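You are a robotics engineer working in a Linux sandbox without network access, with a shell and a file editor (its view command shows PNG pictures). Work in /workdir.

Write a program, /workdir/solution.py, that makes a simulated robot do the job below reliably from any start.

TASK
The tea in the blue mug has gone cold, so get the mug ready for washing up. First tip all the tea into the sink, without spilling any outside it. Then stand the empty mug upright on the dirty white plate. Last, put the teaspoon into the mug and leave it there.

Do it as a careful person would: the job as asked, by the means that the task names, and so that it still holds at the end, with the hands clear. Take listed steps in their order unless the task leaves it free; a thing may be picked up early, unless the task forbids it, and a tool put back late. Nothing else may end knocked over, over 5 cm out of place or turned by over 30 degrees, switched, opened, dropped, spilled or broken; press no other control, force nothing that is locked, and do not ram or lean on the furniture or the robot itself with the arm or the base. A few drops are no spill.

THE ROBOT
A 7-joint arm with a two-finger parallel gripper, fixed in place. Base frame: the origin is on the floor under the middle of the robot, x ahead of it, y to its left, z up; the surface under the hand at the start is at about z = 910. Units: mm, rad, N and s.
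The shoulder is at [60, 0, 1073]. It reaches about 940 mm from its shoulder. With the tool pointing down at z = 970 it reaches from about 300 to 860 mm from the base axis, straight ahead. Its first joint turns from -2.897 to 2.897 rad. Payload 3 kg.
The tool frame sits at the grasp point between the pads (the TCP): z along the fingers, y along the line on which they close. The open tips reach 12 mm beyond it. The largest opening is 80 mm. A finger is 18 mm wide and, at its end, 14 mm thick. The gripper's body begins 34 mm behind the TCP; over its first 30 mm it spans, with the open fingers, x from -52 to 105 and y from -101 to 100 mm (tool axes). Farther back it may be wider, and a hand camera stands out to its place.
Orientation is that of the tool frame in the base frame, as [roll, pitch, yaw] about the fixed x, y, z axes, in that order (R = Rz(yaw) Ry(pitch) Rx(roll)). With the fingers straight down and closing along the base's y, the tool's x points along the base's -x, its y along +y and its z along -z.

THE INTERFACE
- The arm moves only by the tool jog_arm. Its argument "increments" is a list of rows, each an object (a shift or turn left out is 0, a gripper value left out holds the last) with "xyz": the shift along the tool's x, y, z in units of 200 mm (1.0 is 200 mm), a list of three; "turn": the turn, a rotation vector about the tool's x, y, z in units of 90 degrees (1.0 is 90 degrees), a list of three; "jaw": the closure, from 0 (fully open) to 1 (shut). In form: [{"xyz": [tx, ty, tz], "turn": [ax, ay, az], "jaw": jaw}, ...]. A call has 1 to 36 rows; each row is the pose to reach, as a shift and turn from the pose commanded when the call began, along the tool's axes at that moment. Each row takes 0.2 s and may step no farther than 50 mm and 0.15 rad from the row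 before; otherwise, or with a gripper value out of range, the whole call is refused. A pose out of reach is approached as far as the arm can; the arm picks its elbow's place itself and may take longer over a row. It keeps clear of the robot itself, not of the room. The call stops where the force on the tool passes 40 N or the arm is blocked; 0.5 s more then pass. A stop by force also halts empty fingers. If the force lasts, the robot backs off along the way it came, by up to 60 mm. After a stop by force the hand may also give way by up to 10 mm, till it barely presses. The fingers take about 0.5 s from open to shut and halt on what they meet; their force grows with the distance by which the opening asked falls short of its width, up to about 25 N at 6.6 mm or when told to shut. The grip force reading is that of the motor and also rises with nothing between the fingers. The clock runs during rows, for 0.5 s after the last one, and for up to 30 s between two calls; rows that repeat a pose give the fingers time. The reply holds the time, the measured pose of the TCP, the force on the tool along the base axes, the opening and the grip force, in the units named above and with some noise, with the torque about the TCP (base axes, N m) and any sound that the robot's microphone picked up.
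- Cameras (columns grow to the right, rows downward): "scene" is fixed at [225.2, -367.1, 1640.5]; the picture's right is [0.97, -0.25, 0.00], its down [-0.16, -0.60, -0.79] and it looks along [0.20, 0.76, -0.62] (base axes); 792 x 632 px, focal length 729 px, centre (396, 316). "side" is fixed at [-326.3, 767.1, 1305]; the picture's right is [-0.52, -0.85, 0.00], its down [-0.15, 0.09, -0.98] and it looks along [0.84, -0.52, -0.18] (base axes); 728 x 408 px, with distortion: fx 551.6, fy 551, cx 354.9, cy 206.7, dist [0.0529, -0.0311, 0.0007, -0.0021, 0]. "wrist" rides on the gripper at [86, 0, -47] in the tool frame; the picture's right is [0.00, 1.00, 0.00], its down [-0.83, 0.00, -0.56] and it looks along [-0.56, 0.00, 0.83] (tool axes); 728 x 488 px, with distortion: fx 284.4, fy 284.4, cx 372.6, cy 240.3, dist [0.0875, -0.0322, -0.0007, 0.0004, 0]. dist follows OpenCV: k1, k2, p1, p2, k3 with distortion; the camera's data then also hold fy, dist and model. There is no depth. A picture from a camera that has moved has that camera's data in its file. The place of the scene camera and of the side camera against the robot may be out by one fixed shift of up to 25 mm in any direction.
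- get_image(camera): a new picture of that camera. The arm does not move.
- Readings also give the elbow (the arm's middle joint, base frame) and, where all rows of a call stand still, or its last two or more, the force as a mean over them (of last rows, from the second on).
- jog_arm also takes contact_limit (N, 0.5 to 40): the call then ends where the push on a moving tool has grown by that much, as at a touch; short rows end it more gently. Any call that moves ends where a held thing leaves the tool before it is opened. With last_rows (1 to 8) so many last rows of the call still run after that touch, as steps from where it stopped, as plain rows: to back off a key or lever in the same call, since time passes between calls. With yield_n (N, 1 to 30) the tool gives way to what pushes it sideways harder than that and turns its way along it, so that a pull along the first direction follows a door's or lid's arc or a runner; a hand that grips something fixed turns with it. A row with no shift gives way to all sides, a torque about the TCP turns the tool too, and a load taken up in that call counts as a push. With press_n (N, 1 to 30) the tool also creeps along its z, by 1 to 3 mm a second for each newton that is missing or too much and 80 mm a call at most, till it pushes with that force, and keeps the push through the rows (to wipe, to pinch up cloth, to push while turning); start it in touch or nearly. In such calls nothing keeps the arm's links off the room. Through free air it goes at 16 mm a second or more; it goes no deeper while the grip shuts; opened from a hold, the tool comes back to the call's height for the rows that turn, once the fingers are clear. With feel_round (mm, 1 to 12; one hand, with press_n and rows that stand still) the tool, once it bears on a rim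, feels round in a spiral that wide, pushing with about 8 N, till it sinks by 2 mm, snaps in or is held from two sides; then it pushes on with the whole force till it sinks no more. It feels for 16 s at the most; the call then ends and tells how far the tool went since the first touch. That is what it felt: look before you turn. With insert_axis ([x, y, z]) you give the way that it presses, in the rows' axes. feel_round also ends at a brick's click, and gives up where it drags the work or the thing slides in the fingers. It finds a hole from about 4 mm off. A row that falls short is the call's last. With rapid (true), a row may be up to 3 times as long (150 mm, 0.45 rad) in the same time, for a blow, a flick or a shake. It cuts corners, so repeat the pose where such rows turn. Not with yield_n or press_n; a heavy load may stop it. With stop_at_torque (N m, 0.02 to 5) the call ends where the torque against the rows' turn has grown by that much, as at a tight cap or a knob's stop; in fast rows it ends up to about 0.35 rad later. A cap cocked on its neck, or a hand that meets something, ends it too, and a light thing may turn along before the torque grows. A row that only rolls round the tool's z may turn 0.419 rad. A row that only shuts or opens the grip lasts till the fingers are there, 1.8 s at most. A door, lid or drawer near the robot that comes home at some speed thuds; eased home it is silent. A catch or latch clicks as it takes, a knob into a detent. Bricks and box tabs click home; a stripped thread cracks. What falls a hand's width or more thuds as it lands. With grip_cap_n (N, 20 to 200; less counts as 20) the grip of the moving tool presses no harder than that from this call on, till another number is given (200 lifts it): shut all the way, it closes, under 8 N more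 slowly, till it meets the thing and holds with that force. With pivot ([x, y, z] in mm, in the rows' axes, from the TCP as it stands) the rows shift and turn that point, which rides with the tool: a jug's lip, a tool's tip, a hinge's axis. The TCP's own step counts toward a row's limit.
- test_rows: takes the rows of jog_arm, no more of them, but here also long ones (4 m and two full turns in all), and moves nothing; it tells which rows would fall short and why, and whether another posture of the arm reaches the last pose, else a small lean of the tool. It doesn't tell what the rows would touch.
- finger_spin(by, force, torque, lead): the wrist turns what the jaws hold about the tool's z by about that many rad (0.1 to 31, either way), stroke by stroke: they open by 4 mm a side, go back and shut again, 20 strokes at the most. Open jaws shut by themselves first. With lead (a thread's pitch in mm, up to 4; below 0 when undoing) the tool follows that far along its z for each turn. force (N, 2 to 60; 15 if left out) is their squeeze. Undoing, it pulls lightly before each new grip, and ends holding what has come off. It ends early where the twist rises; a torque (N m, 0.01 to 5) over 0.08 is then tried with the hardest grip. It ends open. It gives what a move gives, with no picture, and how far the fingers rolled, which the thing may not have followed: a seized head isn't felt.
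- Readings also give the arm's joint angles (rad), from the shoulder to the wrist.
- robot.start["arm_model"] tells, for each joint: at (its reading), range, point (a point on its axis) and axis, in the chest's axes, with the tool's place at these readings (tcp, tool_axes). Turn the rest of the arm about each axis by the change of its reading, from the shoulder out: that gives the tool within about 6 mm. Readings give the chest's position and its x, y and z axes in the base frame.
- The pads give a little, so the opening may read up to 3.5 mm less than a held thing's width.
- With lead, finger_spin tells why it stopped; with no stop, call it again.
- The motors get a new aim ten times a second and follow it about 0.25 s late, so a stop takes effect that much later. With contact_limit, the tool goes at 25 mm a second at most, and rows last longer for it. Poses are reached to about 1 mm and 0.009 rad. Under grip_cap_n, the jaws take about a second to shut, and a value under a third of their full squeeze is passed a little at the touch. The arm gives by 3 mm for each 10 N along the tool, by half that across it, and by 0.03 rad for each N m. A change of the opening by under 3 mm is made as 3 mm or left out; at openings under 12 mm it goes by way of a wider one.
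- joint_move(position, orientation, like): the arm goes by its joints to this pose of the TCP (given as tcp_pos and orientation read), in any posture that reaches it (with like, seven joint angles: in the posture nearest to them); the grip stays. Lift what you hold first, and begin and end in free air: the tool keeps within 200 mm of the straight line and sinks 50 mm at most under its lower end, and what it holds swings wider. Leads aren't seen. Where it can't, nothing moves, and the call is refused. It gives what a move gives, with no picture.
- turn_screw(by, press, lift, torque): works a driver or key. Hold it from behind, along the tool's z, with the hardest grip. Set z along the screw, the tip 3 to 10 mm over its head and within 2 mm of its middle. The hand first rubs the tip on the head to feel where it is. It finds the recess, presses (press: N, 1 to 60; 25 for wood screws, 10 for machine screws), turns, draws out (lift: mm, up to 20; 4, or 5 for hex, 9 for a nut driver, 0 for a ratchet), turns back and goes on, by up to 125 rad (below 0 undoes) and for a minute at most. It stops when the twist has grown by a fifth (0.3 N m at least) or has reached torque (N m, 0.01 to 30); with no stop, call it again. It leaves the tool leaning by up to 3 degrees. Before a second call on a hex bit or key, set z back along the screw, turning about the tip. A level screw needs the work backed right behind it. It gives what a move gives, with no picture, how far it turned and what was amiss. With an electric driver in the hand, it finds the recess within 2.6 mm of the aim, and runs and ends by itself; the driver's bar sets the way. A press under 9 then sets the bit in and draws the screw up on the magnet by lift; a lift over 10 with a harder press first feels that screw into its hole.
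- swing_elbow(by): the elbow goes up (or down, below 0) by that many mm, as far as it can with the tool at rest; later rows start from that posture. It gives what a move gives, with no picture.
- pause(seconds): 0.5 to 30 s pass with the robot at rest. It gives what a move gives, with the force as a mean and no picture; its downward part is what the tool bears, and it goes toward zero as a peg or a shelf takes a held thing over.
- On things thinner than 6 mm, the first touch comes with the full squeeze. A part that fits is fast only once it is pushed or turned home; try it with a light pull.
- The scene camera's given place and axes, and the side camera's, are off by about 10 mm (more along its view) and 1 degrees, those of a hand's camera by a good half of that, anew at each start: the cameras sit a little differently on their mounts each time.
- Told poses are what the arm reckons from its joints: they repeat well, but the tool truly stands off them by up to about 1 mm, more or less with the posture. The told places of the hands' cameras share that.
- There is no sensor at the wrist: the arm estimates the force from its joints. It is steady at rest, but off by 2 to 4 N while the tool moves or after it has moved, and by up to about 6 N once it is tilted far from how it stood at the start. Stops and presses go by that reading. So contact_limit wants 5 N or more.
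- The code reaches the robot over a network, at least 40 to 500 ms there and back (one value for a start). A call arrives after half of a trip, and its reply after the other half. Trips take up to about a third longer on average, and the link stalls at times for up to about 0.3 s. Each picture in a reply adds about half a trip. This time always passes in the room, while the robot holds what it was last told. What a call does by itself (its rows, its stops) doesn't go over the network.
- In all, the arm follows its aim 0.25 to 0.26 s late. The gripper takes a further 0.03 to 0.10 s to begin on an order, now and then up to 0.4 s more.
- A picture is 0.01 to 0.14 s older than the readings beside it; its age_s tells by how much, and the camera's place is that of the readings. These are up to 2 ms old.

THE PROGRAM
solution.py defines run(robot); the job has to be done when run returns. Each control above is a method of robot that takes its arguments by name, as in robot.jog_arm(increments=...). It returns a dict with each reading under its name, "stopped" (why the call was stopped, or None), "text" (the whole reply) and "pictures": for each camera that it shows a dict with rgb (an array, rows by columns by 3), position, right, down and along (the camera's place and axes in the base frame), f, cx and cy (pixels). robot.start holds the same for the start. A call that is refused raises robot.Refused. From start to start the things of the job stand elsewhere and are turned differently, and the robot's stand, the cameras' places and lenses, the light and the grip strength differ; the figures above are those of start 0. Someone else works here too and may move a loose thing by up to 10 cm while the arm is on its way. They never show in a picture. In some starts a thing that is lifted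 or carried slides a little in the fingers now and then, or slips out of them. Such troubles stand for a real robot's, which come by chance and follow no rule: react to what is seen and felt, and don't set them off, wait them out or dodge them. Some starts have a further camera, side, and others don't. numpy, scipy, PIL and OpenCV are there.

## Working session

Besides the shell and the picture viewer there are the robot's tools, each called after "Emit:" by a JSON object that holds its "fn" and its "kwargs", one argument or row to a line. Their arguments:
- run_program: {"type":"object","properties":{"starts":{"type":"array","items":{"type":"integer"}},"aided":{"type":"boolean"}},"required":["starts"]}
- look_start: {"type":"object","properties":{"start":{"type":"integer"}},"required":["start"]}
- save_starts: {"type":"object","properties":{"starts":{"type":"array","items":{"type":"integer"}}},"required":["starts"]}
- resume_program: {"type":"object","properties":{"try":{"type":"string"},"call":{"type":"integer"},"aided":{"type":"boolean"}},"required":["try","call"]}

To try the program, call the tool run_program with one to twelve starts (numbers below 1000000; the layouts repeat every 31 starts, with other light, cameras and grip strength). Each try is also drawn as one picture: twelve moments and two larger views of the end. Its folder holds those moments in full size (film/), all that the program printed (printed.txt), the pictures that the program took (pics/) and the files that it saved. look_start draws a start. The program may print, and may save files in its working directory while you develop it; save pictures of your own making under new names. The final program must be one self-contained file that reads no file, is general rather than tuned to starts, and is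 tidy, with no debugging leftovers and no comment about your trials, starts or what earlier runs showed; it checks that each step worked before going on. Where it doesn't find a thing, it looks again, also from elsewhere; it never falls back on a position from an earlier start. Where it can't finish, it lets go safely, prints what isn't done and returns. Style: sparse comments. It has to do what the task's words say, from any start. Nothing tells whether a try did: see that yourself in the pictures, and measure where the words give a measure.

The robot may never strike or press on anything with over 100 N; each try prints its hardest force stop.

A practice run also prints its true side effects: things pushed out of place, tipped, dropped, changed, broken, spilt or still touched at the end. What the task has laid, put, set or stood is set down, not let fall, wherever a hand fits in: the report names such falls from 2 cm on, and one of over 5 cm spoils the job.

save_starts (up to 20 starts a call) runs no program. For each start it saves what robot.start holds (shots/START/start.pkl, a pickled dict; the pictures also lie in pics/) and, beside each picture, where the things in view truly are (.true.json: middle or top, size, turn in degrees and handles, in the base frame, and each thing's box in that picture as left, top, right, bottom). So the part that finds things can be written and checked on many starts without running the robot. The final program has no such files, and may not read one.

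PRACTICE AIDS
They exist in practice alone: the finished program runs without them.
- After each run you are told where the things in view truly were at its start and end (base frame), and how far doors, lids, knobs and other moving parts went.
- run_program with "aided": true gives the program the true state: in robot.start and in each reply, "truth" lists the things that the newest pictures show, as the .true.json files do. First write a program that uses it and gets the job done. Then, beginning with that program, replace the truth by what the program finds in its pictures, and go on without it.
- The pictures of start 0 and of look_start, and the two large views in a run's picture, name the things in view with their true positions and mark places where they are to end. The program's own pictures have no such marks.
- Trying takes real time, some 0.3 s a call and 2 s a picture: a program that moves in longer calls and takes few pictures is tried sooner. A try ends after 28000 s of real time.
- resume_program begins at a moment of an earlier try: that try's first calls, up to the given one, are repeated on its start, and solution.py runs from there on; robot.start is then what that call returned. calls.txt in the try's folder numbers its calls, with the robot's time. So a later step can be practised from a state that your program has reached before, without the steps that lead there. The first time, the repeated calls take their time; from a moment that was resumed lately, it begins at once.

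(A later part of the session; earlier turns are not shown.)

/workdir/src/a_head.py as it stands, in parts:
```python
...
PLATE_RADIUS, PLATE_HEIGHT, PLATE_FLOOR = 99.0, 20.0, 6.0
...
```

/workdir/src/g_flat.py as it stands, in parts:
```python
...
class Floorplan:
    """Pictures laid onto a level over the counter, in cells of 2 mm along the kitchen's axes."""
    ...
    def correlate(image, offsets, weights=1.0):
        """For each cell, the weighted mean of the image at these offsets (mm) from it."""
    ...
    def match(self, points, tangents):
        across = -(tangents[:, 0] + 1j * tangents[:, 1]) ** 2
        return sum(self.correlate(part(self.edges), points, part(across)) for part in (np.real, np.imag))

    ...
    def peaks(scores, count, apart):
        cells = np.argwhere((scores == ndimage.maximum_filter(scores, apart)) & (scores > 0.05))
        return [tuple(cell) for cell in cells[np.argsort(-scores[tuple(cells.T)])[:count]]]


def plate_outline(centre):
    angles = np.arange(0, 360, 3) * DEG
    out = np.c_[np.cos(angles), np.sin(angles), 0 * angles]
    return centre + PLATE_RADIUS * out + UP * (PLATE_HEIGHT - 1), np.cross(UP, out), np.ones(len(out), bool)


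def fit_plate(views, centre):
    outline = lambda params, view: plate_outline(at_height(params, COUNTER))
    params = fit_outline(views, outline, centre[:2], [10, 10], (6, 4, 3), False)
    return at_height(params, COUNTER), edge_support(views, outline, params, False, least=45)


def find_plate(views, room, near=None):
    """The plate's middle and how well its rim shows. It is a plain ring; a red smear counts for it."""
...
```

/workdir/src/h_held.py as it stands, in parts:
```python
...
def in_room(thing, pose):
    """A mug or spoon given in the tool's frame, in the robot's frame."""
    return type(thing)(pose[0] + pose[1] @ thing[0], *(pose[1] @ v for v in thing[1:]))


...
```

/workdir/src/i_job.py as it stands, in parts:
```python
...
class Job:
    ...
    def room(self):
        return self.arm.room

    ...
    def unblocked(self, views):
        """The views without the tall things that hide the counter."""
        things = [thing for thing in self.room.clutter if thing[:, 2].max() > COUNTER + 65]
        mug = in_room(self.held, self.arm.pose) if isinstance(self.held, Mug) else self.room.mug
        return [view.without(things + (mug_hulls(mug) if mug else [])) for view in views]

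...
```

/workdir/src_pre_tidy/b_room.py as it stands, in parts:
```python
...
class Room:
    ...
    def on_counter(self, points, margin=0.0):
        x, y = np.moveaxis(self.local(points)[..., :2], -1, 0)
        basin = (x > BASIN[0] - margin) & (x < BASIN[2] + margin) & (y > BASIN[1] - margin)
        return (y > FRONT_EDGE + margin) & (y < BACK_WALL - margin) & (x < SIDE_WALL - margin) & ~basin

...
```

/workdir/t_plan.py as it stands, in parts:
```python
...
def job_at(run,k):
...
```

Emit:
{"fn": "run_program", "kwargs": {
  "starts": [134,135,136,137,138,139,140,141,142,143,144,145],
  "aided": false
}}

```text
start 134: the program ran to its end; ended at 217 s after 85 calls; force stops 0; side effects: none; picture: runs/036_start134/film.png
truly, at the start (base frame, mm): mug middle [384.0, 394.0, 957.0], turned -163.0 degrees; sink bowl middle [222.0, 673.0, 752.0], turned -45.0 degrees; side plate middle [613.0, 173.0, 920.0], turned 38.0 degrees; teaspoon middle [442.0, 289.0, 917.0], turned 30.0 degrees; lid middle [796.0, 103.0, 1111.0], turned -40.0 degrees; steel milk jug middle [690.0, -45.0, 965.0], turned -145.0 degrees
truly, at the end (base frame, mm): mug middle [631.0, 177.0, 964.0], turned 18.0 degrees; sink bowl middle [222.0, 673.0, 752.0], turned -45.0 degrees; side plate middle [613.0, 173.0, 920.0], turned 38.0 degrees; teaspoon middle [614.0, 189.0, 985.0], turned -90.0 degrees; lid middle [796.0, 103.0, 1111.0], turned -40.0 degrees; long life milk carton middle [796.0, 103.0, 1011.0], turned -40.0 degrees; steel milk jug middle [690.0, -45.0, 965.0], turned -145.0 degrees; lid middle [796.0, 358.0, 1017.0], turned -45.0 degrees; dish brush middle [636.0, 424.0, 930.0], turned 135.0 degrees; tea tin middle [796.0, 358.0,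 966.0], turned -45.0 degrees; washing-up liquid middle [704.0, 506.0, 1022.0], turned -35.0 degrees
truly, parts that move: tap spout turns from 0 (shut) to 60 (open) degrees: 0 at the start, 0 to 0 on the way, 0 at the end; soap pump slides from 0 (shut) to 13 (open) mm: -0 at the start, -0 to -0 on the way, -0 at the end; tap lever turns from 0 (shut) to 40 (open) degrees: 0 at the start, 0 to 0 on the way, 0 at the end

start 135: the program ran to its end; ended at 251 s after 110 calls; force stops 0; side effects: none; picture: runs/036_start135/film.png
truly, at the start (base frame, mm): mug middle [298.0, 323.0, 957.0], turned 148.0 degrees; sink bowl middle [222.0, 673.0, 752.0], turned -45.0 degrees; side plate middle [444.0, 187.0, 920.0], turned 130.0 degrees; teaspoon middle [482.0, 390.0, 917.0], turned -26.0 degrees
truly, at the end (base frame, mm): mug middle [463.0, 187.0, 964.0], turned -5.0 degrees; sink bowl middle [222.0, 673.0, 752.0], turned -45.0 degrees; side plate middle [444.0, 187.0, 920.0], turned 130.0 degrees; teaspoon middle [445.0, 210.0, 987.0], turned -91.0 degrees; steel milk jug middle [606.0, -58.0, 965.0], turned -145.0 degrees; lid middle [796.0, 103.0, 1111.0], turned -40.0 degrees; dish brush middle [636.0, 424.0, 930.0], turned 135.0 degrees; long life milk carton middle [796.0, 103.0, 1011.0], turned -40.0 degrees
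truly, parts that move: tap spout turns from 0 (shut) to 60 (open) degrees: 0 at the start, 0 to 0 on the way, 0 at the end; soap pump slides from 0 (shut) to 13 (open) mm: -0 at the start, -0 to -0 on the way, -0 at the end; tap lever turns from 0 (shut) to 40 (open) degrees: 0 at the start, 0 to 0 on the way, 0 at the end
Setback: the mug slid in the fingers

start 136: the program ran to its end; ended at 313 s after 114 calls; force stops 0; side effects: none; picture: runs/036_start136/film.png
truly, at the start (base frame, mm): mug middle [293.0, 297.0, 957.0], turned 132.0 degrees; sink bowl middle [186.0, 708.0, 752.0], turned -45.0 degrees; side plate middle [566.0, 247.0, 920.0], turned -148.0 degrees; teaspoon middle [472.0, 596.0, 917.0], turned -140.0 degrees
truly, at the end (base frame, mm): mug middle [558.0, 263.0, 964.0], turned 110.0 degrees; sink bowl middle [186.0, 708.0, 752.0], turned -45.0 degrees; side plate middle [566.0, 247.0, 920.0], turned -148.0 degrees; teaspoon middle [564.0, 264.0, 985.0], turned -92.0 degrees; lid middle [761.0, 139.0, 1111.0], turned -40.0 degrees; steel milk jug middle [592.0, -2.0, 965.0], turned -145.0 degrees; long life milk carton middle [761.0, 139.0, 1011.0], turned -40.0 degrees; lid middle [761.0, 393.0, 1017.0], turned -45.0 degrees; dish brush middle [601.0, 460.0, 930.0], turned 135.0 degrees; tea tin middle [761.0, 393.0, 966.0], turned -45.0 degrees; washing-up liquid middle [669.0, 542.0, 1022.0], turned -35.0 degrees; soap pump middle [524.0, 630.0, 1037.0], slid to -0.0 (shut 0.0, open 13.0)
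truly, parts that move: tap spout turns from 0 (shut) to 60 (open) degrees: 0 at the start, 0 to 0 on the way, 0 at the end; soap pump slides from 0 (shut) to 13 (open) mm: -0 at the start, -0 to -0 on the way, -0 at the end; tap lever turns from 0 (shut) to 40 (open) degrees: 0 at the start, 0 to 0 on the way, 0 at the end

start 137: the program ran to its end; ended at 214 s after 92 calls; force stops 0; side effects: none; picture: runs/036_start137/film.png
truly, at the start (base frame, mm): mug middle [278.0, 259.0, 957.0], turned -15.0 degrees; sink bowl middle [222.0, 673.0, 752.0], turned -45.0 degrees; side plate middle [504.0, 162.0, 920.0], turned 71.0 degrees; teaspoon middle [552.0, 378.0, 917.0], turned 124.0 degrees; tap spout middle [332.0, 783.0, 1182.0], turned to 0.0 degrees (shut 0.0, open 60.0); soap pump middle [559.0, 595.0, 1037.0], slid to -0.0 (shut 0.0, open 13.0)
truly, at the end (base frame, mm): mug middle [520.0, 157.0, 964.0], turned -26.0 degrees; sink bowl middle [222.0, 673.0, 752.0], turned -45.0 degrees; side plate middle [504.0, 162.0, 920.0], turned 71.0 degrees; teaspoon middle [517.0, 151.0, 986.0], turned 135.0 degrees; lid middle [796.0, 103.0, 1111.0], turned -40.0 degrees; steel milk jug middle [697.0, 32.0, 965.0], turned -145.0 degrees; long life milk carton middle [796.0, 103.0, 1011.0], turned -40.0 degrees; lid middle [796.0, 358.0, 1017.0], turned -45.0 degrees; dish brush middle [636.0, 424.0, 930.0], turned 135.0 degrees; tea tin middle [796.0, 358.0, 966.0], turned -45.0 degrees
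truly, parts that move: tap spout turns from 0 (shut) to 60 (open) degrees: 0 at the start, 0 to 0 on the way, 0 at the end; soap pump slides from 0 (shut) to 13 (open) mm: -0 at the start, -0 to -0 on the way, -0 at the end; tap lever turns from 0 (shut) to 40 (open) degrees: 0 at the start, 0 to 0 on the way, 0 at the end

start 138: the program ran to its end; ended at 247 s after 91 calls; force stops 0; side effects: none; picture: runs/036_start138/film.png
truly, at the start (base frame, mm): mug middle [596.0, 398.0, 957.0], turned 117.0 degrees; sink bowl middle [328.0, 637.0, 752.0], turned -45.0 degrees; side plate middle [499.0, 165.0, 920.0], turned -42.0 degrees; teaspoon middle [432.0, 337.0, 917.0], turned 19.0 degrees; tap spout middle [438.0, 747.0, 1182.0], turned to 0.0 degrees (shut 0.0, open 60.0)
truly, at the end (base frame, mm): mug middle [516.0, 173.0, 964.0], turned 25.0 degrees; sink bowl middle [328.0, 637.0, 752.0], turned -45.0 degrees; side plate middle [499.0, 165.0, 920.0], turned -42.0 degrees; teaspoon middle [505.0, 183.0, 985.0], turned -104.0 degrees; steel milk jug middle [740.0, -66.0, 965.0], turned -145.0 degrees; dish brush middle [743.0, 389.0, 930.0], turned 135.0 degrees
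truly, parts that move: tap spout turns from 0 (shut) to 60 (open) degrees: 0 at the start, 0 to 0 on the way, 0 at the end; soap pump slides from 0 (shut) to 13 (open) mm: -0 at the start, -0 to -0 on the way, -0 at the end; tap lever turns from 0 (shut) to 40 (open) degrees: 0 at the start, 0 to 0 on the way, 0 at the end

start 139: the program ran to its end; ended at 238 s after 103 calls; force stops 0; side effects: none; picture: runs/036_start139/film.png
truly, at the start (base frame, mm): mug middle [321.0, 351.0, 957.0], turned 145.0 degrees; sink bowl middle [257.0, 779.0, 752.0], turned -45.0 degrees; side plate middle [561.0, 257.0, 920.0], turned -83.0 degrees; teaspoon middle [483.0, 496.0, 917.0], turned 42.0 degrees
truly, at the end (base frame, mm): mug middle [577.0, 267.0, 964.0], turned 28.0 degrees; sink bowl middle [257.0, 779.0, 752.0], turned -45.0 degrees; side plate middle [561.0, 257.0, 920.0], turned -83.0 degrees; teaspoon middle [565.0, 276.0, 985.0], turned -105.0 degrees; lid middle [832.0, 209.0, 1111.0], turned -40.0 degrees; steel milk jug middle [724.0, 130.0, 965.0], turned -145.0 degrees; long life milk carton middle [832.0, 209.0, 1011.0], turned -40.0 degrees; dish brush middle [672.0, 530.0, 930.0], turned 135.0 degrees; lid middle [832.0, 464.0, 1017.0], turned -45.0 degrees; tea tin middle [832.0, 464.0, 966.0], turned -45.0 degrees
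truly, parts that move: tap spout turns from 0 (shut) to 60 (open) degrees: 0 at the start, 0 to 0 on the way, 0 at the end; soap pump slides from 0 (shut) to 13 (open) mm: -0 at the start, -0 to -0 on the way, -0 at the end; tap lever turns from 0 (shut) to 40 (open) degrees: 0 at the start, 0 to 0 on the way, 0 at the end

start 140: the program ran to its end; ended at 238 s after 84 calls; force stops 0; side effects: none; picture: runs/036_start140/film.png
truly, at the start (base frame, mm): mug middle [344.0, 348.0, 957.0], turned -140.0 degrees; sink bowl middle [257.0, 708.0, 752.0], turned -45.0 degrees; side plate middle [483.0, 224.0, 920.0], turned 120.0 degrees; teaspoon middle [518.0, 471.0, 917.0], turned 97.0 degrees; tap spout middle [367.0, 818.0, 1182.0], turned to 0.0 degrees (shut 0.0, open 60.0)
truly, at the end (base frame, mm): mug middle [498.0, 219.0, 964.0], turned -12.0 degrees; sink bowl middle [257.0, 708.0, 752.0], turned -45.0 degrees; side plate middle [483.0, 224.0, 920.0], turned 120.0 degrees; teaspoon middle [475.0, 241.0, 986.0], turned -75.0 degrees; dish brush middle [672.0, 459.0, 930.0], turned 135.0 degrees; steel milk jug middle [716.0, -1.0, 965.0], turned -145.0 degrees; long life milk carton middle [832.0, 138.0, 1011.0], turned -40.0 degrees
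truly, parts that move: tap spout turns from 0 (shut) to 60 (open) degrees: 0 at the start, 0 to 0 on the way, 0 at the end; soap pump slides from 0 (shut) to 13 (open) mm: -0 at the start, -0 to -0 on the way, -0 at the end; tap lever turns from 0 (shut) to 40 (open) degrees: 0 at the start, 0 to 0 on the way, 0 at the end

start 141: the program ran to its end; ended at 247 s after 103 calls; force stops 0; side effects: none; picture: runs/036_start141/film.png
truly, at the start (base frame, mm): mug middle [352.0, 290.0, 957.0], turned 141.0 degrees; sink bowl middle [328.0, 708.0, 752.0], turned -45.0 degrees; side plate middle [654.0, 193.0, 920.0], turned -50.0 degrees; teaspoon middle [506.0, 372.0, 917.0], turned 174.0 degrees; steel milk jug middle [723.0, -12.0, 965.0], turned -145.0 degrees; lid middle [902.0, 138.0, 1111.0], turned -40.0 degrees
truly, at the end (base frame, mm): mug middle [669.0, 204.0, 964.0], turned 26.0 degrees; sink bowl middle [328.0, 708.0, 752.0], turned -45.0 degrees; side plate middle [654.0, 193.0, 920.0], turned -50.0 degrees; teaspoon middle [657.0, 214.0, 985.0], turned -106.0 degrees; steel milk jug middle [723.0, -12.0, 965.0], turned -145.0 degrees; lid middle [902.0, 138.0, 1111.0], turned -40.0 degrees; long life milk carton middle [902.0, 138.0, 1011.0], turned -40.0 degrees; dish brush middle [743.0, 459.0, 930.0], turned 135.0 degrees; lid middle [902.0, 393.0, 1017.0], turned -45.0 degrees; tea tin middle [902.0, 393.0, 966.0], turned -45.0 degrees
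truly, parts that move: tap spout turns from 0 (shut) to 60 (open) degrees: 0 at the start, 0 to 0 on the way, 0 at the end; soap pump slides from 0 (shut) to 13 (open) mm: -0 at the start, -0 to -0 on the way, -0 at the end; tap lever turns from 0 (shut) to 40 (open) degrees: 0 at the start, 0 to 0 on the way, 0 at the end
Setback: the spoon left the fingers

start 142: the program ran to its end; ended at 241 s after 94 calls; force stops 0; side effects: none; picture: runs/036_start142/film.png
truly, at the start (base frame, mm): mug middle [413.0, 340.0, 957.0], turned -117.0 degrees; sink bowl middle [257.0, 708.0, 752.0], turned -45.0 degrees; side plate middle [573.0, 203.0, 920.0], turned 8.0 degrees; teaspoon middle [508.0, 483.0, 917.0], turned 133.0 degrees
truly, at the end (base frame, mm): mug middle [590.0, 204.0, 964.0], turned 11.0 degrees; sink bowl middle [257.0, 708.0, 752.0], turned -45.0 degrees; side plate middle [573.0, 203.0, 920.0], turned 7.0 degrees; teaspoon middle [585.0, 190.0, 985.0], turned 156.0 degrees; lid middle [832.0, 139.0, 1111.0], turned -40.0 degrees; steel milk jug middle [724.0, 60.0, 965.0], turned -145.0 degrees; long life milk carton middle [832.0, 139.0, 1011.0], turned -40.0 degrees; dish brush middle [672.0, 460.0, 930.0], turned 135.0 degrees; lid middle [832.0, 393.0, 1017.0], turned -45.0 degrees; tea tin middle [832.0, 393.0, 966.0], turned -45.0 degrees
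truly, parts that move: tap spout turns from 0 (shut) to 60 (open) degrees: 0 at the start, 0 to 0 on the way, 0 at the end; soap pump slides from 0 (shut) to 13 (open) mm: -0 at the start, -0 to -0 on the way, -0 at the end; tap lever turns from 0 (shut) to 40 (open) degrees: 0 at the start, 0 to 0 on the way, 0 at the end

start 143: the program ran to its end; ended at 237 s after 106 calls; force stops 0; side effects: none; picture: runs/036_start143/film.png
truly, at the start (base frame, mm): mug middle [451.0, 480.0, 957.0], turned -142.0 degrees; sink bowl middle [257.0, 708.0, 752.0], turned -45.0 degrees; side plate middle [544.0, 143.0, 920.0], turned 56.0 degrees; teaspoon middle [467.0, 312.0, 917.0], turned 60.0 degrees; tap spout middle [367.0, 818.0, 1182.0], turned to 0.0 degrees (shut 0.0, open 60.0)
truly, at the end (base frame, mm): mug middle [561.0, 128.0, 964.0], turned 26.0 degrees; sink bowl middle [257.0, 708.0, 752.0], turned -45.0 degrees; side plate middle [547.0, 120.0, 920.0], turned 55.0 degrees; teaspoon middle [542.0, 141.0, 987.0], turned -91.0 degrees; steel milk jug middle [634.0, -31.0, 965.0], turned -145.0 degrees; lid middle [832.0, 138.0, 1111.0], turned -40.0 degrees; long life milk carton middle [832.0, 138.0, 1011.0], turned -40.0 degrees
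truly, parts that move: tap spout turns from 0 (shut) to 60 (open) degrees: 0 at the start, 0 to 0 on the way, 0 at the end; soap pump slides from 0 (shut) to 13 (open) mm: -0 at the start, -0 to -0 on the way, -0 at the end; tap lever turns from 0 (shut) to 40 (open) degrees: 0 at the start, 0 to 0 on the way, 0 at the end; left service counter cupboard door turns from 0 (shut) to 94 (open) degrees: 0 at the start, 0 to 0 on the way, 0 at the end
Setback: the mug slid in the fingers

start 144: the program ran to its end; ended at 244 s after 85 calls; force stops 0; side effects: none; picture: runs/036_start144/film.png
truly, at the start (base frame, mm): mug middle [361.0, 394.0, 957.0], turned 15.0 degrees; sink bowl middle [257.0, 779.0, 752.0], turned -45.0 degrees; side plate middle [641.0, 354.0, 920.0], turned -137.0 degrees; teaspoon middle [461.0, 522.0, 917.0], turned -86.0 degrees
truly, at the end (base frame, mm): mug middle [652.0, 367.0, 964.0], turned 45.0 degrees; sink bowl middle [257.0, 779.0, 752.0], turned -45.0 degrees; side plate middle [641.0, 354.0, 920.0], turned -137.0 degrees; teaspoon middle [639.0, 373.0, 985.0], turned -91.0 degrees; lid middle [832.0, 209.0, 1111.0], turned -40.0 degrees; lid middle [832.0, 464.0, 1017.0], turned -45.0 degrees; long life milk carton middle [832.0, 209.0, 1011.0], turned -40.0 degrees; dish brush middle [672.0, 530.0, 930.0], turned 135.0 degrees; steel milk jug middle [655.0, 61.0, 965.0], turned -145.0 degrees; tea tin middle [832.0, 464.0, 966.0], turned -45.0 degrees; washing-up liquid middle [740.0, 612.0, 1022.0], turned -35.0 degrees; soap pump middle [594.0, 701.0, 1037.0], slid to -0.0 (shut 0.0, open 13.0)
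truly, parts that move: tap spout turns from 0 (shut) to 60 (open) degrees: 0 at the start, 0 to 0 on the way, 0 at the end; soap pump slides from 0 (shut) to 13 (open) mm: -0 at the start, -0 to -0 on the way, -0 at the end; tap lever turns from 0 (shut) to 40 (open) degrees: 0 at the start, 0 to 0 on the way, 0 at the end

start 145: the program ran to its end; ended at 272 s after 124 calls; force stops 0; side effects: none; picture: runs/036_start145/film.png
truly, at the start (base frame, mm): mug middle [416.0, 456.0, 957.0], turned 45.0 degrees; sink bowl middle [257.0, 708.0, 752.0], turned -45.0 degrees; side plate middle [506.0, 251.0, 920.0], turned -104.0 degrees; teaspoon middle [502.0, 516.0, 918.0], turned -32.0 degrees
truly, at the end (base frame, mm): mug middle [523.0, 255.0, 964.0], turned 6.0 degrees; sink bowl middle [257.0, 708.0, 752.0], turned -45.0 degrees; side plate middle [506.0, 251.0, 920.0], turned -104.0 degrees; teaspoon middle [514.0, 269.0, 987.0], turned -109.0 degrees; steel milk jug middle [728.0, 63.0, 965.0], turned -145.0 degrees; dish brush middle [672.0, 460.0, 930.0], turned 135.0 degrees; lid middle [832.0, 139.0, 1111.0], turned -40.0 degrees; long life milk carton middle [832.0, 139.0, 1011.0], turned -40.0 degrees
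truly, parts that move: tap spout turns from 0 (shut) to 60 (open) degrees: 0 at the start, 0 to 0 on the way, 0 at the end; soap pump slides from 0 (shut) to 13 (open) mm: -0 at the start, -0 to -0 on the way, -0 at the end; tap lever turns from 0 (shut) to 40 (open) degrees: 0 at the start, 0 to 0 on the way, 0 at the end
Setback: the mug slid in the fingers
```

```bash
cd /workdir && cat runs/036_start143/trace.txt | cut -c1-170 | head -90; echo ------; cat runs/036_start141/trace.txt | cut -c1-170 | tail -45
```

```text
0 free_hand t 0.0
1     fit_room [265.1 701.8 910. ] 0.81
1 survey t 10.6
1    choose a lookout n=1 cost 0.0 legs 1 clear 138 strain 0.0  0s
2    choose a lookout n=1 cost 0.0 legs 1 clear 56 strain 0.0  0s
3    choose a lookout n=1 cost 0.0 legs 1 clear 44 strain 0.0  0s
4    choose a lookout n=1 cost 0.0 legs 1 clear 143 strain 0.0  0s
5    choose a lookout n=1 cost 0.0 legs 1 clear 107 strain 0.0  0s
6    choose a lookout n=1 cost 0.0 legs 1 clear 114 strain 0.0  0s
7    choose a lookout n=1 cost 0.0 legs 1 clear 165 strain 0.0  0s
8    choose a lookout n=1 cost 0.0 legs 1 clear 141 strain 0.0  0s
9     fit_mount [465.1 490.  910. ] [ 6.6 -0.8  8.7 -0.  -0.1 -0.2] 0.80
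9     fit_room [259.4 707.4 910. ] 0.80
9     standing_mug [465.1 490.  910. ] 0.80
9     find_plate [542.  142.3 910. ] 0.91
9     find_spoons [466.  310.4 910. ] 60 0.75; [496.9 392.5 910. ] -102 0.15;
9 take_mug t 32.8
9    choose the mug n=12 cost 1.1 legs 1 clear 19 strain 0.0  0s
10     standing_mug [465.6 490.1 910. ] 0.82
10     standing_mug [465.6 490.1 910. ] 0.82
10     fit_mount [465.1 489.9 910. ] [ 7.4  0.2  8.2 -0.2  0.  -0.2] 0.80
11     held_mug [-0.4 -0.3 -0.2] [0.8 0.1] 0.94 w36.0
12     held_mug [-1.8  2.   2.3] [ 0.4 -1.9] 0.92 w5.0
13     held_mug [-2.6  2.1  2.2] [ 1.3 -2. ] 0.84 w5.0
13 pour t 77.2
14     held_mug [-0.9  2.6  2.7] [ 0.1 -2.4] 0.87 w4.3
15     held_mug [-0.7  2.5  1.2] [-0.  -2.4] 1.00 w4.3
16     held_mug [-2.2  2.8  0.8] [ 1.1 -2.6] 0.84 w4.3
17     held_mug [-0.6  3.   1.5] [-0.2 -2.8] 0.98 w4.3
17 stand_mug t 104.4
17    choose the plate n=36 cost 0.8 legs 2 clear 14 strain 0.0  0s
18     held_mug [-0.3  2.7  2.1] [-0.2 -2.5] 0.99 w4.3
19     held_mug [-0.8  3.3  2.7] [ 0.1 -2.9] 0.90 w4.3
20     held_mug [0.2 3.5 2.5] [-0.8 -3.1] 0.91 w4.3
21     held_mug [-0.2  2.3 17.4] [-0.1 -1.8] 0.97 w4.3
21  FAIL in stand_mug the mug slid in the fingers tcp [ 472.3 -149.9  102. ] w 4.3
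21 free_hand t 120.4
21 rest_mug t 120.4
21    choose a bare spot n=150 cost 1.3 legs 2 clear 8 strain 0.0  0s
21    touch_down 26.399999999999977 z 992.0 12s
22     standing_mug [553.5 303.4 910. ] 0.81
22     standing_mug [553.5 303.4 910. ] 0.80
22 take_mug t 132.4
22    choose the mug n=16 cost 0.1 legs 1 clear 20 strain 0.0  0s
23     standing_mug [553.5 303.  910. ] 0.76
23     standing_mug [553.5 303.  910. ] 0.76
24     standing_mug [553.6 303.6 910. ] 0.82
24     standing_mug [553.6 303.6 910. ] 0.82
24     fit_mount [553.7 302.1 910. ] [ 6.  -0.9  7.6 -0.  -0.2 -0.3] 0.79
25     held_mug [-0.5 -0.2 -0.2] [0.3 0.4] 0.92 w36.4
26     held_mug [1.4 0.7 1. ] [-0.5 -0.4] 0.90 w4.3
27     held_mug [1.8 0.9 1.6] [-0.8 -0.5] 0.90 w4.3
27 stand_mug t 147.3
27    choose the plate n=36 cost 0.2 legs 2 clear 14 strain 0.0  0s
28     held_mug [1.9 0.9 2.5] [-1.1 -0.6] 0.89 w4.3
29     held_mug [ 1.6 -0.   3.7] [-2.3  0.2] 0.91 w4.3
30     held_mug [1.2 0.5 2.7] [-0.4 -0.2] 0.96 w4.3
30     find_plate [617.8 209.5 910. ] 0.50
30     find_plate [617.8 209.5 910. ] 0.50
31     held_mug [ 2.9  0.9 -0.2] [-2.4 -0.6] 0.85 w4.3
31     find_plate [545.9 118.5 910. ] 0.76
31    choose the plate n=32 cost 0.0 legs 1 clear 14 strain 0.0  0s
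32     held_mug [1.5 0.4 3.4] [-0.2 -0.2] 0.95 w4.3
32     find_plate [544.1 118.9 910. ] 0.82
32    touch_down 16.899999999999977 z 983.2 10s
33     standing_mug [542.4 118.2 916. ] 0.81
33     standing_mug [542.4 118.2 916. ] 0.81
33 inspect t 171.5
33    choose a view from above n=72 cost 0.0 legs 1 clear 33 strain 0.0  0s
34     standing_mug [542.5 117.9 916. ] 0.93
34     find_plate [543.8 117.8 910. ] 0.83
34     leaning_spoon 0.03
34 take_spoon t 173.8
34 find_spoon t 173.8
34    choose a view from above n=70 cost 0.0 legs 1 clear 24 strain 0.0  0s
35     find_spoons [466.3 310.1 910. ] 60 0.76; [529.8 379.5 910. ] -144 0.31;
35    choose the spoon n=18 cost 4.2 legs 1 clear 27 strain 0.9 SpoonGrip(along=42, pitch=12, opening=32) 1s
36     find_spoons [468.1 314.  910. ] 60 0.60; [517.5 386.2 910. ] -129 0.17;
37     find_spoons [466.7 312.6 910. ] 60 0.48; [514.7 357.9 910. ] 165 0.16;
37    touch_down 18.299999999999955 z 923.7 7s
38     held_spoon [ 2.3  0.  -1.8] 0.42 w6.8
38 put_in_spoon t 210.8
38    choose the mug's opening n=20 cost 1.1 legs 1 clear 21 strain 0.0  0s
39     held_spoon [1.6 0.  1.6] 0.48 w6.5
39     rim_match None
39 inspect t 229.8
39    choose a view from above n=61 cost 0.2 legs 1 clear 25 strain 0.0  0s
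40     standing_mug [545.  117.5 916. ] 0.93
40     find_plate [547.1 117.2 910. ] 0.92
40     leaning_spoon 0.97
------
24    touch_down 13.199999999999932 z 987.7 11s
25     standing_mug [653.7 193.9 916. ] 0.83
25     standing_mug [653.7 193.9 916. ] 0.83
25 inspect t 147.3
25    choose a view from above n=62 cost 0.1 legs 1 clear 32 strain 0.0  0s
26     standing_mug [654.  193.4 916. ] 0.98
26     find_plate [654.  191.6 910. ] 0.92
26     leaning_spoon 0.09
26 take_spoon t 150.2
26 find_spoon t 150.2
26    choose a view from above n=68 cost 0.0 legs 1 clear 23 strain 0.0  0s
27     find_spoons [510.  371.3 910. ] 174 1.09; [573.3 239.6 910. ] 63 0.12;
27    choose the spoon n=18 cost 0.6 legs 1 clear 28 strain 0.0 SpoonGrip(along=42, pitch=25, opening=32) 0s
28     find_spoons [507.5 371.7 910. ] 174 1.00; [593.5 268.2 910. ] -111 0.17;
29     find_spoons [507.5 371.7 910. ] 174 0.96; [579.7 421.  910. ] -105 0.22;
29    touch_down 18.300000000000068 z 924.3 7s
30     held_spoon [ 2.6 -1.7 -1.2] 0.49 w6.4
30    SHORT {} goal [ 524.9  370.9 1035.5] tcp [ 525.4  371.  1027.5] [0.89, 0.06, -0.16, 2.23, -0.95, 0.59, 1.59] | joints allow a turn about the tool's z of: [0.349, -5
30  FAIL in take_spoon the spoon left the fingers tcp [ 377.6 -100.3  117.5] w 0.0
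30 free_hand t 178.3
30 inspect t 179.4
30    choose a view from above n=62 cost 0.5 legs 1 clear 37 strain 0.4  0s
31     standing_mug [653.9 193.5 916. ] 0.98
31     find_plate [653.8 192.  910. ] 0.92
31     leaning_spoon 0.11
31 take_spoon t 183.2
31 find_spoon t 183.2
31    choose a view from above n=66 cost 0.1 legs 1 clear 19 strain 0.0  0s
32     find_spoons [603.6 357.3 910. ] 165 0.77; [517.4 373.  910. ] -3 0.22;
32    choose a view from above n=64 cost 0.0 legs 1 clear 19 strain 0.0  0s
33     find_spoons [605.7 358.7 910. ] 165 0.97; [548.2 566.7 910. ] -144 0.14;
33    choose the spoon n=18 cost 1.7 legs 1 clear 19 strain 0.0 SpoonGrip(along=50, pitch=12, opening=32) 0s
34     find_spoons [602.2 360.1 910. ] 168 0.76; [600.6 268.2 910. ] 39 0.14;
35     find_spoons [602.2 357.3 910. ] 165 0.69; [534.3 374.4 910. ] -0 0.18;
35    touch_down 18.100000000000023 z 923.1 10s
36     held_spoon [ 4. -0.  0.] 0.47 w6.1
36 put_in_spoon t 217.2
36    choose the mug's opening n=19 cost 2.4 legs 2 clear 24 strain 0.0  1s
37     held_spoon [ 4. -0.  0.] 0.44 w6.1
37     rim_match None
37 inspect t 237.9
37    choose a view from above n=50 cost 0.3 legs 1 clear 23 strain 0.2  0s
38     standing_mug [653.7 195.6 916. ] 0.91
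38     find_plate [654.4 190.  910. ] 0.84
38     leaning_spoon 1.00
```

View /workdir/runs/036_start141/film.png

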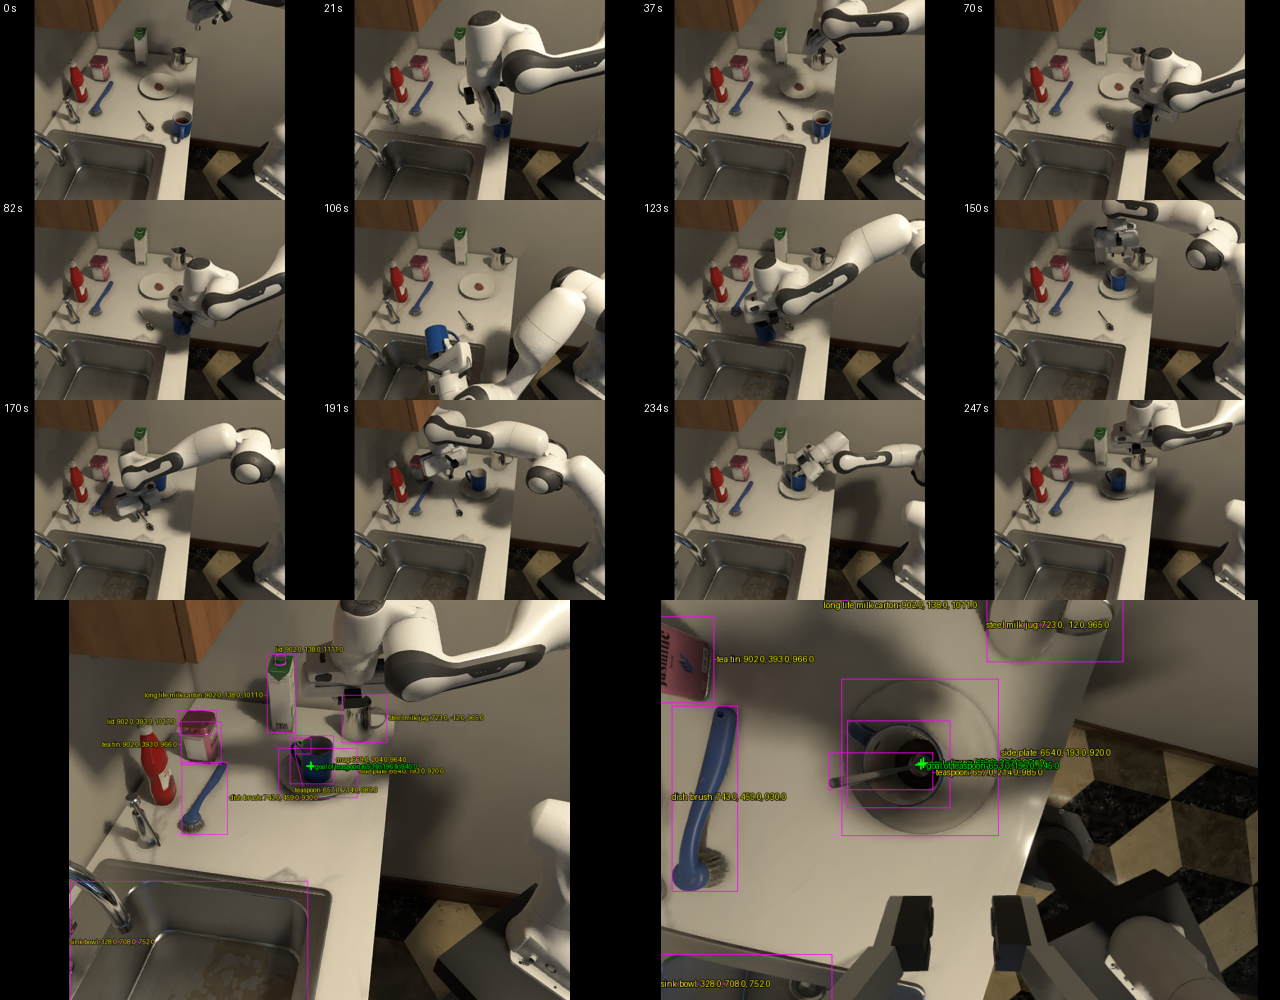

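```bash
cd /workdir && cat pic.py; python pic.py 036_143:19,20,21,22 036_141:25,37; for f in runs/03[1-6]_*/trace.txt runs/024_*/trace.txt; do grep -B1 -h "FAIL in.*mug \(slid\|left\)" $f | grep -v '^--' | cut -c1-110 | sed "s|^|$(dirname $f | cut -d/ -f2) |"; done
```

```text
from dev import *
ims=[];lab=[]
for a in sys.argv[1:]:
    run,i=a.split(':'); run=glob.glob(f'runs/{run.split("_")[0]}_start{run.split("_")[1]}')[0][5:]
    L=load_run(run)
    for k in i.split(','):
        e=L[int(k)-1]; im=cv2.imread(e['file']); im=(255*(im/255)**0.75).astype(np.uint8); ims.append(im); lab.append(f'{run}:{k} {e["tag"]}')
mont(ims,'v/pic.png',3 if len(ims)>4 else 2,640 if len(ims)>4 else 728,lab)
031_start117 14     held_mug [ 3.4  2.4 17.3] [-2.2 -1.6] 0.87 w4.4
031_start117 14  FAIL in take_mug the mug slid in the fingers tcp [ 334.9 -222.1   91.3] w 4.4
031_start117 27     held_mug [-0.   1.2  7.3] [ 0.7 -1. ] 0.89 w4.2
031_start117 27  FAIL in stand_mug the mug slid in the fingers tcp [ 317.8 -105.2   99.2] w 4.2
031_start119 16     held_mug [-2.1  3.1  9.7] [-0.3 -2.2] 0.94 w4.4
031_start119 16  FAIL in pour the mug slid in the fingers tcp [213.5 -43.3  91.4] w 4.4
031_start120 23     held_mug [ 1.   1.3 14.5] [-0.  -0.7] 0.83 w4.2
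031_start120 23  FAIL in stand_mug the mug slid in the fingers tcp [ 405.4 -102.    99.8] w 4.2
032_start124 14     held_mug [ 3.4  2.1 10.8] [-3.4 -1.6] 0.88 w4.6
032_start124 14  FAIL in take_mug the mug slid in the fingers tcp [ 383.9 -301.9   91.6] w 4.6
032_start126 14     held_mug [ 5.3  3.1 11.7] [-5.  -2.1] 0.97 w4.9
032_start126 14  FAIL in take_mug the mug slid in the fingers tcp [252.3 -95.8  91.9] w 4.9
032_start126 23     held_mug [3.5 1.4 9.5] [-2.7 -1.2] 0.98 w5.3
032_start126 23  FAIL in pour the mug slid in the fingers tcp [256.4 -78.1  91.1] w 5.3
032_start131 14     held_mug [ 8.4  4.4 10. ] [-6.9 -3.1] 0.95 w5.5
032_start131 14  FAIL in take_mug the mug slid in the fingers tcp [ 344.3 -180.6   90.7] w 5.5
033_start9 20     held_mug [ 0.3  2.8 12.2] [ 0.4 -2.1] 1.00 w4.2
033_start9 20  FAIL in pour the mug slid in the fingers tcp [171.2 -79.9  92.4] w 4.2
034_start7 24     held_mug [-2.1  1.9 10.3] [ 0.1 -1.5] 0.95 w4.2
034_start7 24  FAIL in stand_mug the mug slid in the fingers tcp [ 339.2 -116.5  100.3] w 4.2
035_start16 17     held_mug [-0.8  2.9 14. ] [ 0.7 -2.4] 0.98 w4.6
035_start16 17  FAIL in pour the mug slid in the fingers tcp [202.1 -99.1  91. ] w 4.6
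035_start17 16     held_mug [ 0.3  2.6 12.6] [-0.4 -1.9] 0.93 w4.4
035_start17 16  FAIL in pour the mug slid in the fingers tcp [ 219.1 -157.2   91.2] w 4.4
035_start17 28     held_mug [ 0.2  1.8 11.3] [ 0.4 -1.7] 0.94 w4.4
035_start17 28  FAIL in stand_mug the mug slid in the fingers tcp [269.7 -89.3  99.8] w 4.4
035_start17 72     held_mug [10.7  2.9 13.8] [-7.6 -1.8] 1.00 w6.0
035_start17 72  FAIL in stand_mug the mug slid in the fingers tcp [419.8 -72.7 100.5] w 6.0
035_start17 80     held_mug [ 7.9  2.2 14.5] [-5.8 -1.9] 1.00 w5.7
035_start17 80  FAIL in stand_mug the mug slid in the fingers tcp [517.  -86.2 101.5] w 5.7
036_start135 15     held_mug [-0.5  2.2 12.7] [ 0.3 -1.6] 0.92 w4.2
036_start135 15  FAIL in pour the mug slid in the fingers tcp [ 238.3 -155.1   91.8] w 4.2
036_start143 21     held_mug [-0.2  2.3 17.4] [-0.1 -1.8] 0.97 w4.3
036_start143 21  FAIL in stand_mug the mug slid in the fingers tcp [ 472.3 -149.9  102. ] w 4.3
036_start145 18     held_mug [-2.2  2.2 13.5] [ 0.7 -1.7] 0.92 w4.4
036_start145 18  FAIL in pour the mug slid in the fingers tcp [171.5 -81.2  91.5] w 4.4
```

View /workdir/v/pic.png

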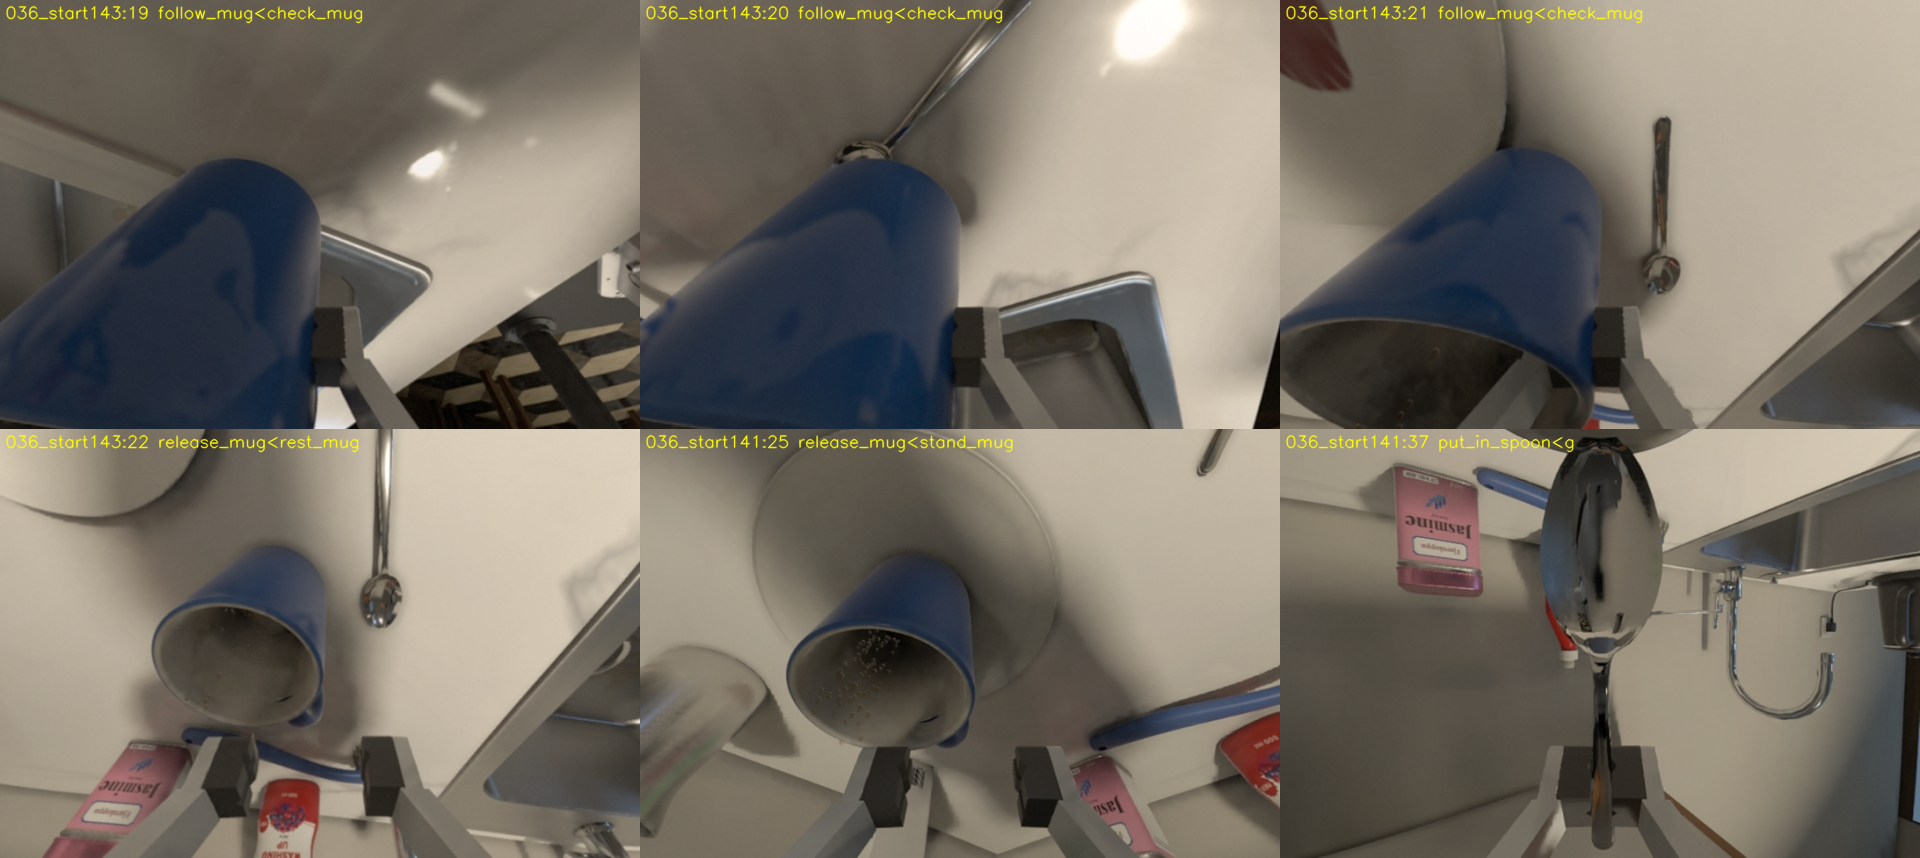

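```bash
cd /workdir && cat t_plan.py | head -40; cat > /tmp/t1.py <<'EOF'
import sys; sys.path.insert(0,'/workdir')
from t_plan import *
for k in (9,10,11,12,13,14,18,19,20,21,22,23,24,27,28,29,30,31):
    job,view=job_at('036_start143',k)
    try:
        vs=job.unblocked([view])
        r=find_plate(vs,job.room,np.array([543,130,910.]))
        held=job.held and in_room(job.held,job.arm.pose).foot
        print(k,r[0],round(r[1],2),'tcp',job.arm.tcp.round(),'foot',held)
    except Exception as e: print(k,e)
EOF
python /tmp/t1.py
```

```text
from dev import *
exec(open('/workdir/src/i_job.py').read())
def job_at(run,k):
    L=load_run(run); e=L[k-1]
    model=pickle.load(open(f'runs/{run}/model.pkl','rb'))
    class R: pass
    r=R(); r.start=dict(model,tcp_pos=e['tool'][0],orientation=Rotation.from_matrix(e['tool'][1]).as_euler('xyz'),width=e['width']); r.start['joint angles']=e['joints']
    j=Job(r); o,yaw,mug,plate,spoon=e['room']
    room=j.arm.room=Room(o[0],o[1],yaw); room.mug=mug and Mug(*mug); room.plate=plate; room.spoon=spoon and Spoon(*spoon); room.set_clutter(pickle.load(open(f'runs/{run}/clutter.pkl','rb')))
    j.mount=e['mount']; j.along=e['along']
    kind=lambda t: t and (Mug if len(t)==3 else Spoon)(*t)
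    j.gripped=kind(e['gripped']); j.hold(kind(e['held']))
    return j,view_of(e).remount(e['mount'])
9 [545.5 133.  910. ] 0.85 tcp [ 532.  141. 1212.] foot None
10 [575.5 335.  910. ] 0.5 tcp [ 472.  454. 1037.] foot None
11 [579.7 343.3 910. ] 0.42 tcp [471. 454. 976.] foot None
12 [579.7 342.9 910. ] 0.44 tcp [471. 454. 976.] foot None
13 [578.4 341.8 910. ] 0.47 tcp [ 471.  455. 1000.] foot [464.8 490.8 934.2]
14 [571.5 345.2 910. ] 0.2 tcp [ 398.  491. 1001.] foot [384.1 525.3 935. ]
18 None 0 tcp [ 324.  529. 1011.] foot [304.  559.1 944.4]
19 None 0 tcp [ 379.  441. 1010.] foot [390.9 475.5 943.2]
20 [531.7 238.3 910. ] 0.42 tcp [ 433.  354. 1009.] foot [468.8 364.7 943.4]
21 [560.7 294.6 910. ] 0.56 tcp [ 488.  268. 1012.] foot [518.4 246.1 946. ]
22 [539.2 130.1 910. ] 0.57 tcp [ 524.  325. 1055.] foot None
23 [543.2 128.3 910. ] 0.72 tcp [ 526.  328. 1094.] foot None
24 [539.3 130.3 910. ] 0.51 tcp [ 525.  326. 1039.] foot None
27 [612.8 359.2 910. ] 0.35 tcp [ 526.  326. 1000.] foot [553.4 302.  934.7]
28 [536.6 129.6 910. ] 0.36 tcp [ 526.  326. 1009.] foot [553.4 302.1 943.5]
29 [612.1 278.7 910. ] 0.58 tcp [ 534.  252. 1010.] foot [549.5 218.6 944.6]
30 [544.  118.8 910. ] 0.83 tcp [ 542.  180. 1010.] foot [542.  143.  944.5]
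31 [545.5 119.4 910. ] 0.68 tcp [ 602.  109. 1034.] foot [601.7  72.7 968.7]
```

```bash
cd /workdir && cat > /tmp/t1.py <<'EOF'
import sys; sys.path.insert(0,'/workdir')
from t_plan import *
job,view=job_at('036_start143',30)
vs=job.unblocked([view]); room=job.room
for near in (room.plate, np.array([543,130,910.]), np.array([544,143,910.])):
    plan = Floorplan(vs, room, PLATE_HEIGHT - 1, 0.015, near)
    rim, tangents, _ = plate_outline(np.zeros(3))
    scores = plan.match(rim, tangents) - 0.25 * plan.correlate(np.abs(plan.edges), 0.7 * rim)
    scores = scores * (1 + 0.3 * ndimage.maximum_filter(plan.red, 25)) * room.on_counter(plan.places, 50)
    print(near)
    for cell in plan.peaks(scores, 6, 15): print('  ',plan.places[cell], round(scores[cell],3), fit_plate(vs, plan.places[cell]))
EOF
python /tmp/t1.py; python pic.py 036_143:29,30,31,32; grep -h -A3 "choose the plate" runs/03[1-6]_*/trace.txt >/dev/null; for f in runs/03[1-6]_*/trace.txt; do awk '/stand_mug t/{s=1} /inspect t|free_hand t/{s=0} s&&/find_plate/{printf "%s ", $NF}' $f; echo -n "| "; done
```

```text
[542.  142.3 910. ]
   [618.2 209.6 910. ] 0.26 (array([617.8, 209.5, 910. ]), np.float32(0.5030311))
   [543.5 123.2 910. ] 0.194 (array([542.9, 121.8, 910. ]), np.float32(0.52409583))
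   [449.8 295.5 910. ] 0.187 (array([450. , 294.2, 910. ]), np.float32(0.24950968))
   [593.  113.4 910. ] 0.181 (array([594.4, 112.4, 910. ]), np.float32(0.38947114))
   [597.1 160.1 910. ] 0.138 (array([597.8, 158.3, 910. ]), np.float32(0.25734702))
   [411.8 192.2 910. ] 0.103 (array([412.8, 192.8, 910. ]), np.float32(0.26056182))
[543. 130. 910.]
   [619.2 208.7 910. ] 0.259 (array([619.4, 209.2, 910. ]), np.float32(0.5199816))
   [544.4 122.2 910. ] 0.195 (array([544. , 118.8, 910. ]), np.float32(0.8333488))
   [592.5 113.8 910. ] 0.178 (array([594.3, 112.3, 910. ]), np.float32(0.38965747))
   [453.6 297.4 910. ] 0.174 (array([453.8, 296.8, 910. ]), np.float32(0.25605455))
   [596.7 160.5 910. ] 0.14 (array([595.8, 160.2, 910. ]), np.float32(0.25168806))
   [411.3 195.5 910. ] 0.102 (array([411.1, 195.6, 910. ]), np.float32(0.20081787))
[544. 143. 910.]
   [618.9 209.  910. ] 0.261 (array([618.8, 209.3, 910. ]), np.float32(0.5135793))
   [544.1 122.6 910. ] 0.197 (array([544.1, 118.8, 910. ]), np.float32(0.83409005))
   [451.8 296.3 910. ] 0.186 (array([453.4, 296.7, 910. ]), np.float32(0.25760043))
   [592.2 114.2 910. ] 0.176 (array([594.1, 112.3, 910. ]), np.float32(0.39267847))
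   [596.4 160.9 910. ] 0.141 (array([595.8, 160.2, 910. ]), np.float32(0.25158066))
   [411.  195.8 910. ] 0.101 (array([411.3, 196.5, 910. ]), np.float32(0.20246848))
0.95 | 0.91 | 0.84 0.82 | 0.94 | 0.81 | 0.80 | 0.98 | 0.79 | 0.98 | 0.97 | 0.88 | 0.98 | 0.78 | 0.93 | 0.68 | 0.85 | 0.88 0.86 | 0.89 | 0.94 | 0.89 | 0.93 | 0.86 | 0.93 0.90 | 0.91 | 0.72 0.57 | 0.86 0.85 | 0.86 0.86 0.86 | 0.55 | 0.94 | 0.94 | 0.89 0.98 0.96 0.97 | 0.95 | 0.73 | 0.86 0.93 | 0.89 | 0.81 | 0.92 | 0.88 | 0.90 | 0.85 | 0.92 | 0.81 0.81 | 0.81 0.74 | 0.85 | 0.84 0.89 0.90 | 0.97 1.00 | 0.90 | 0.84 | 0.99 | 0.95 0.94 | 0.87 | 0.86 | 0.85 | 0.53 0.77 0.49 0.75 0.49 0.78 0.53 0.79 0.76 | 1.00 | 0.84 | 0.94 | 0.50 0.50 0.76 0.82 | 0.95 | 0.90 | 
```

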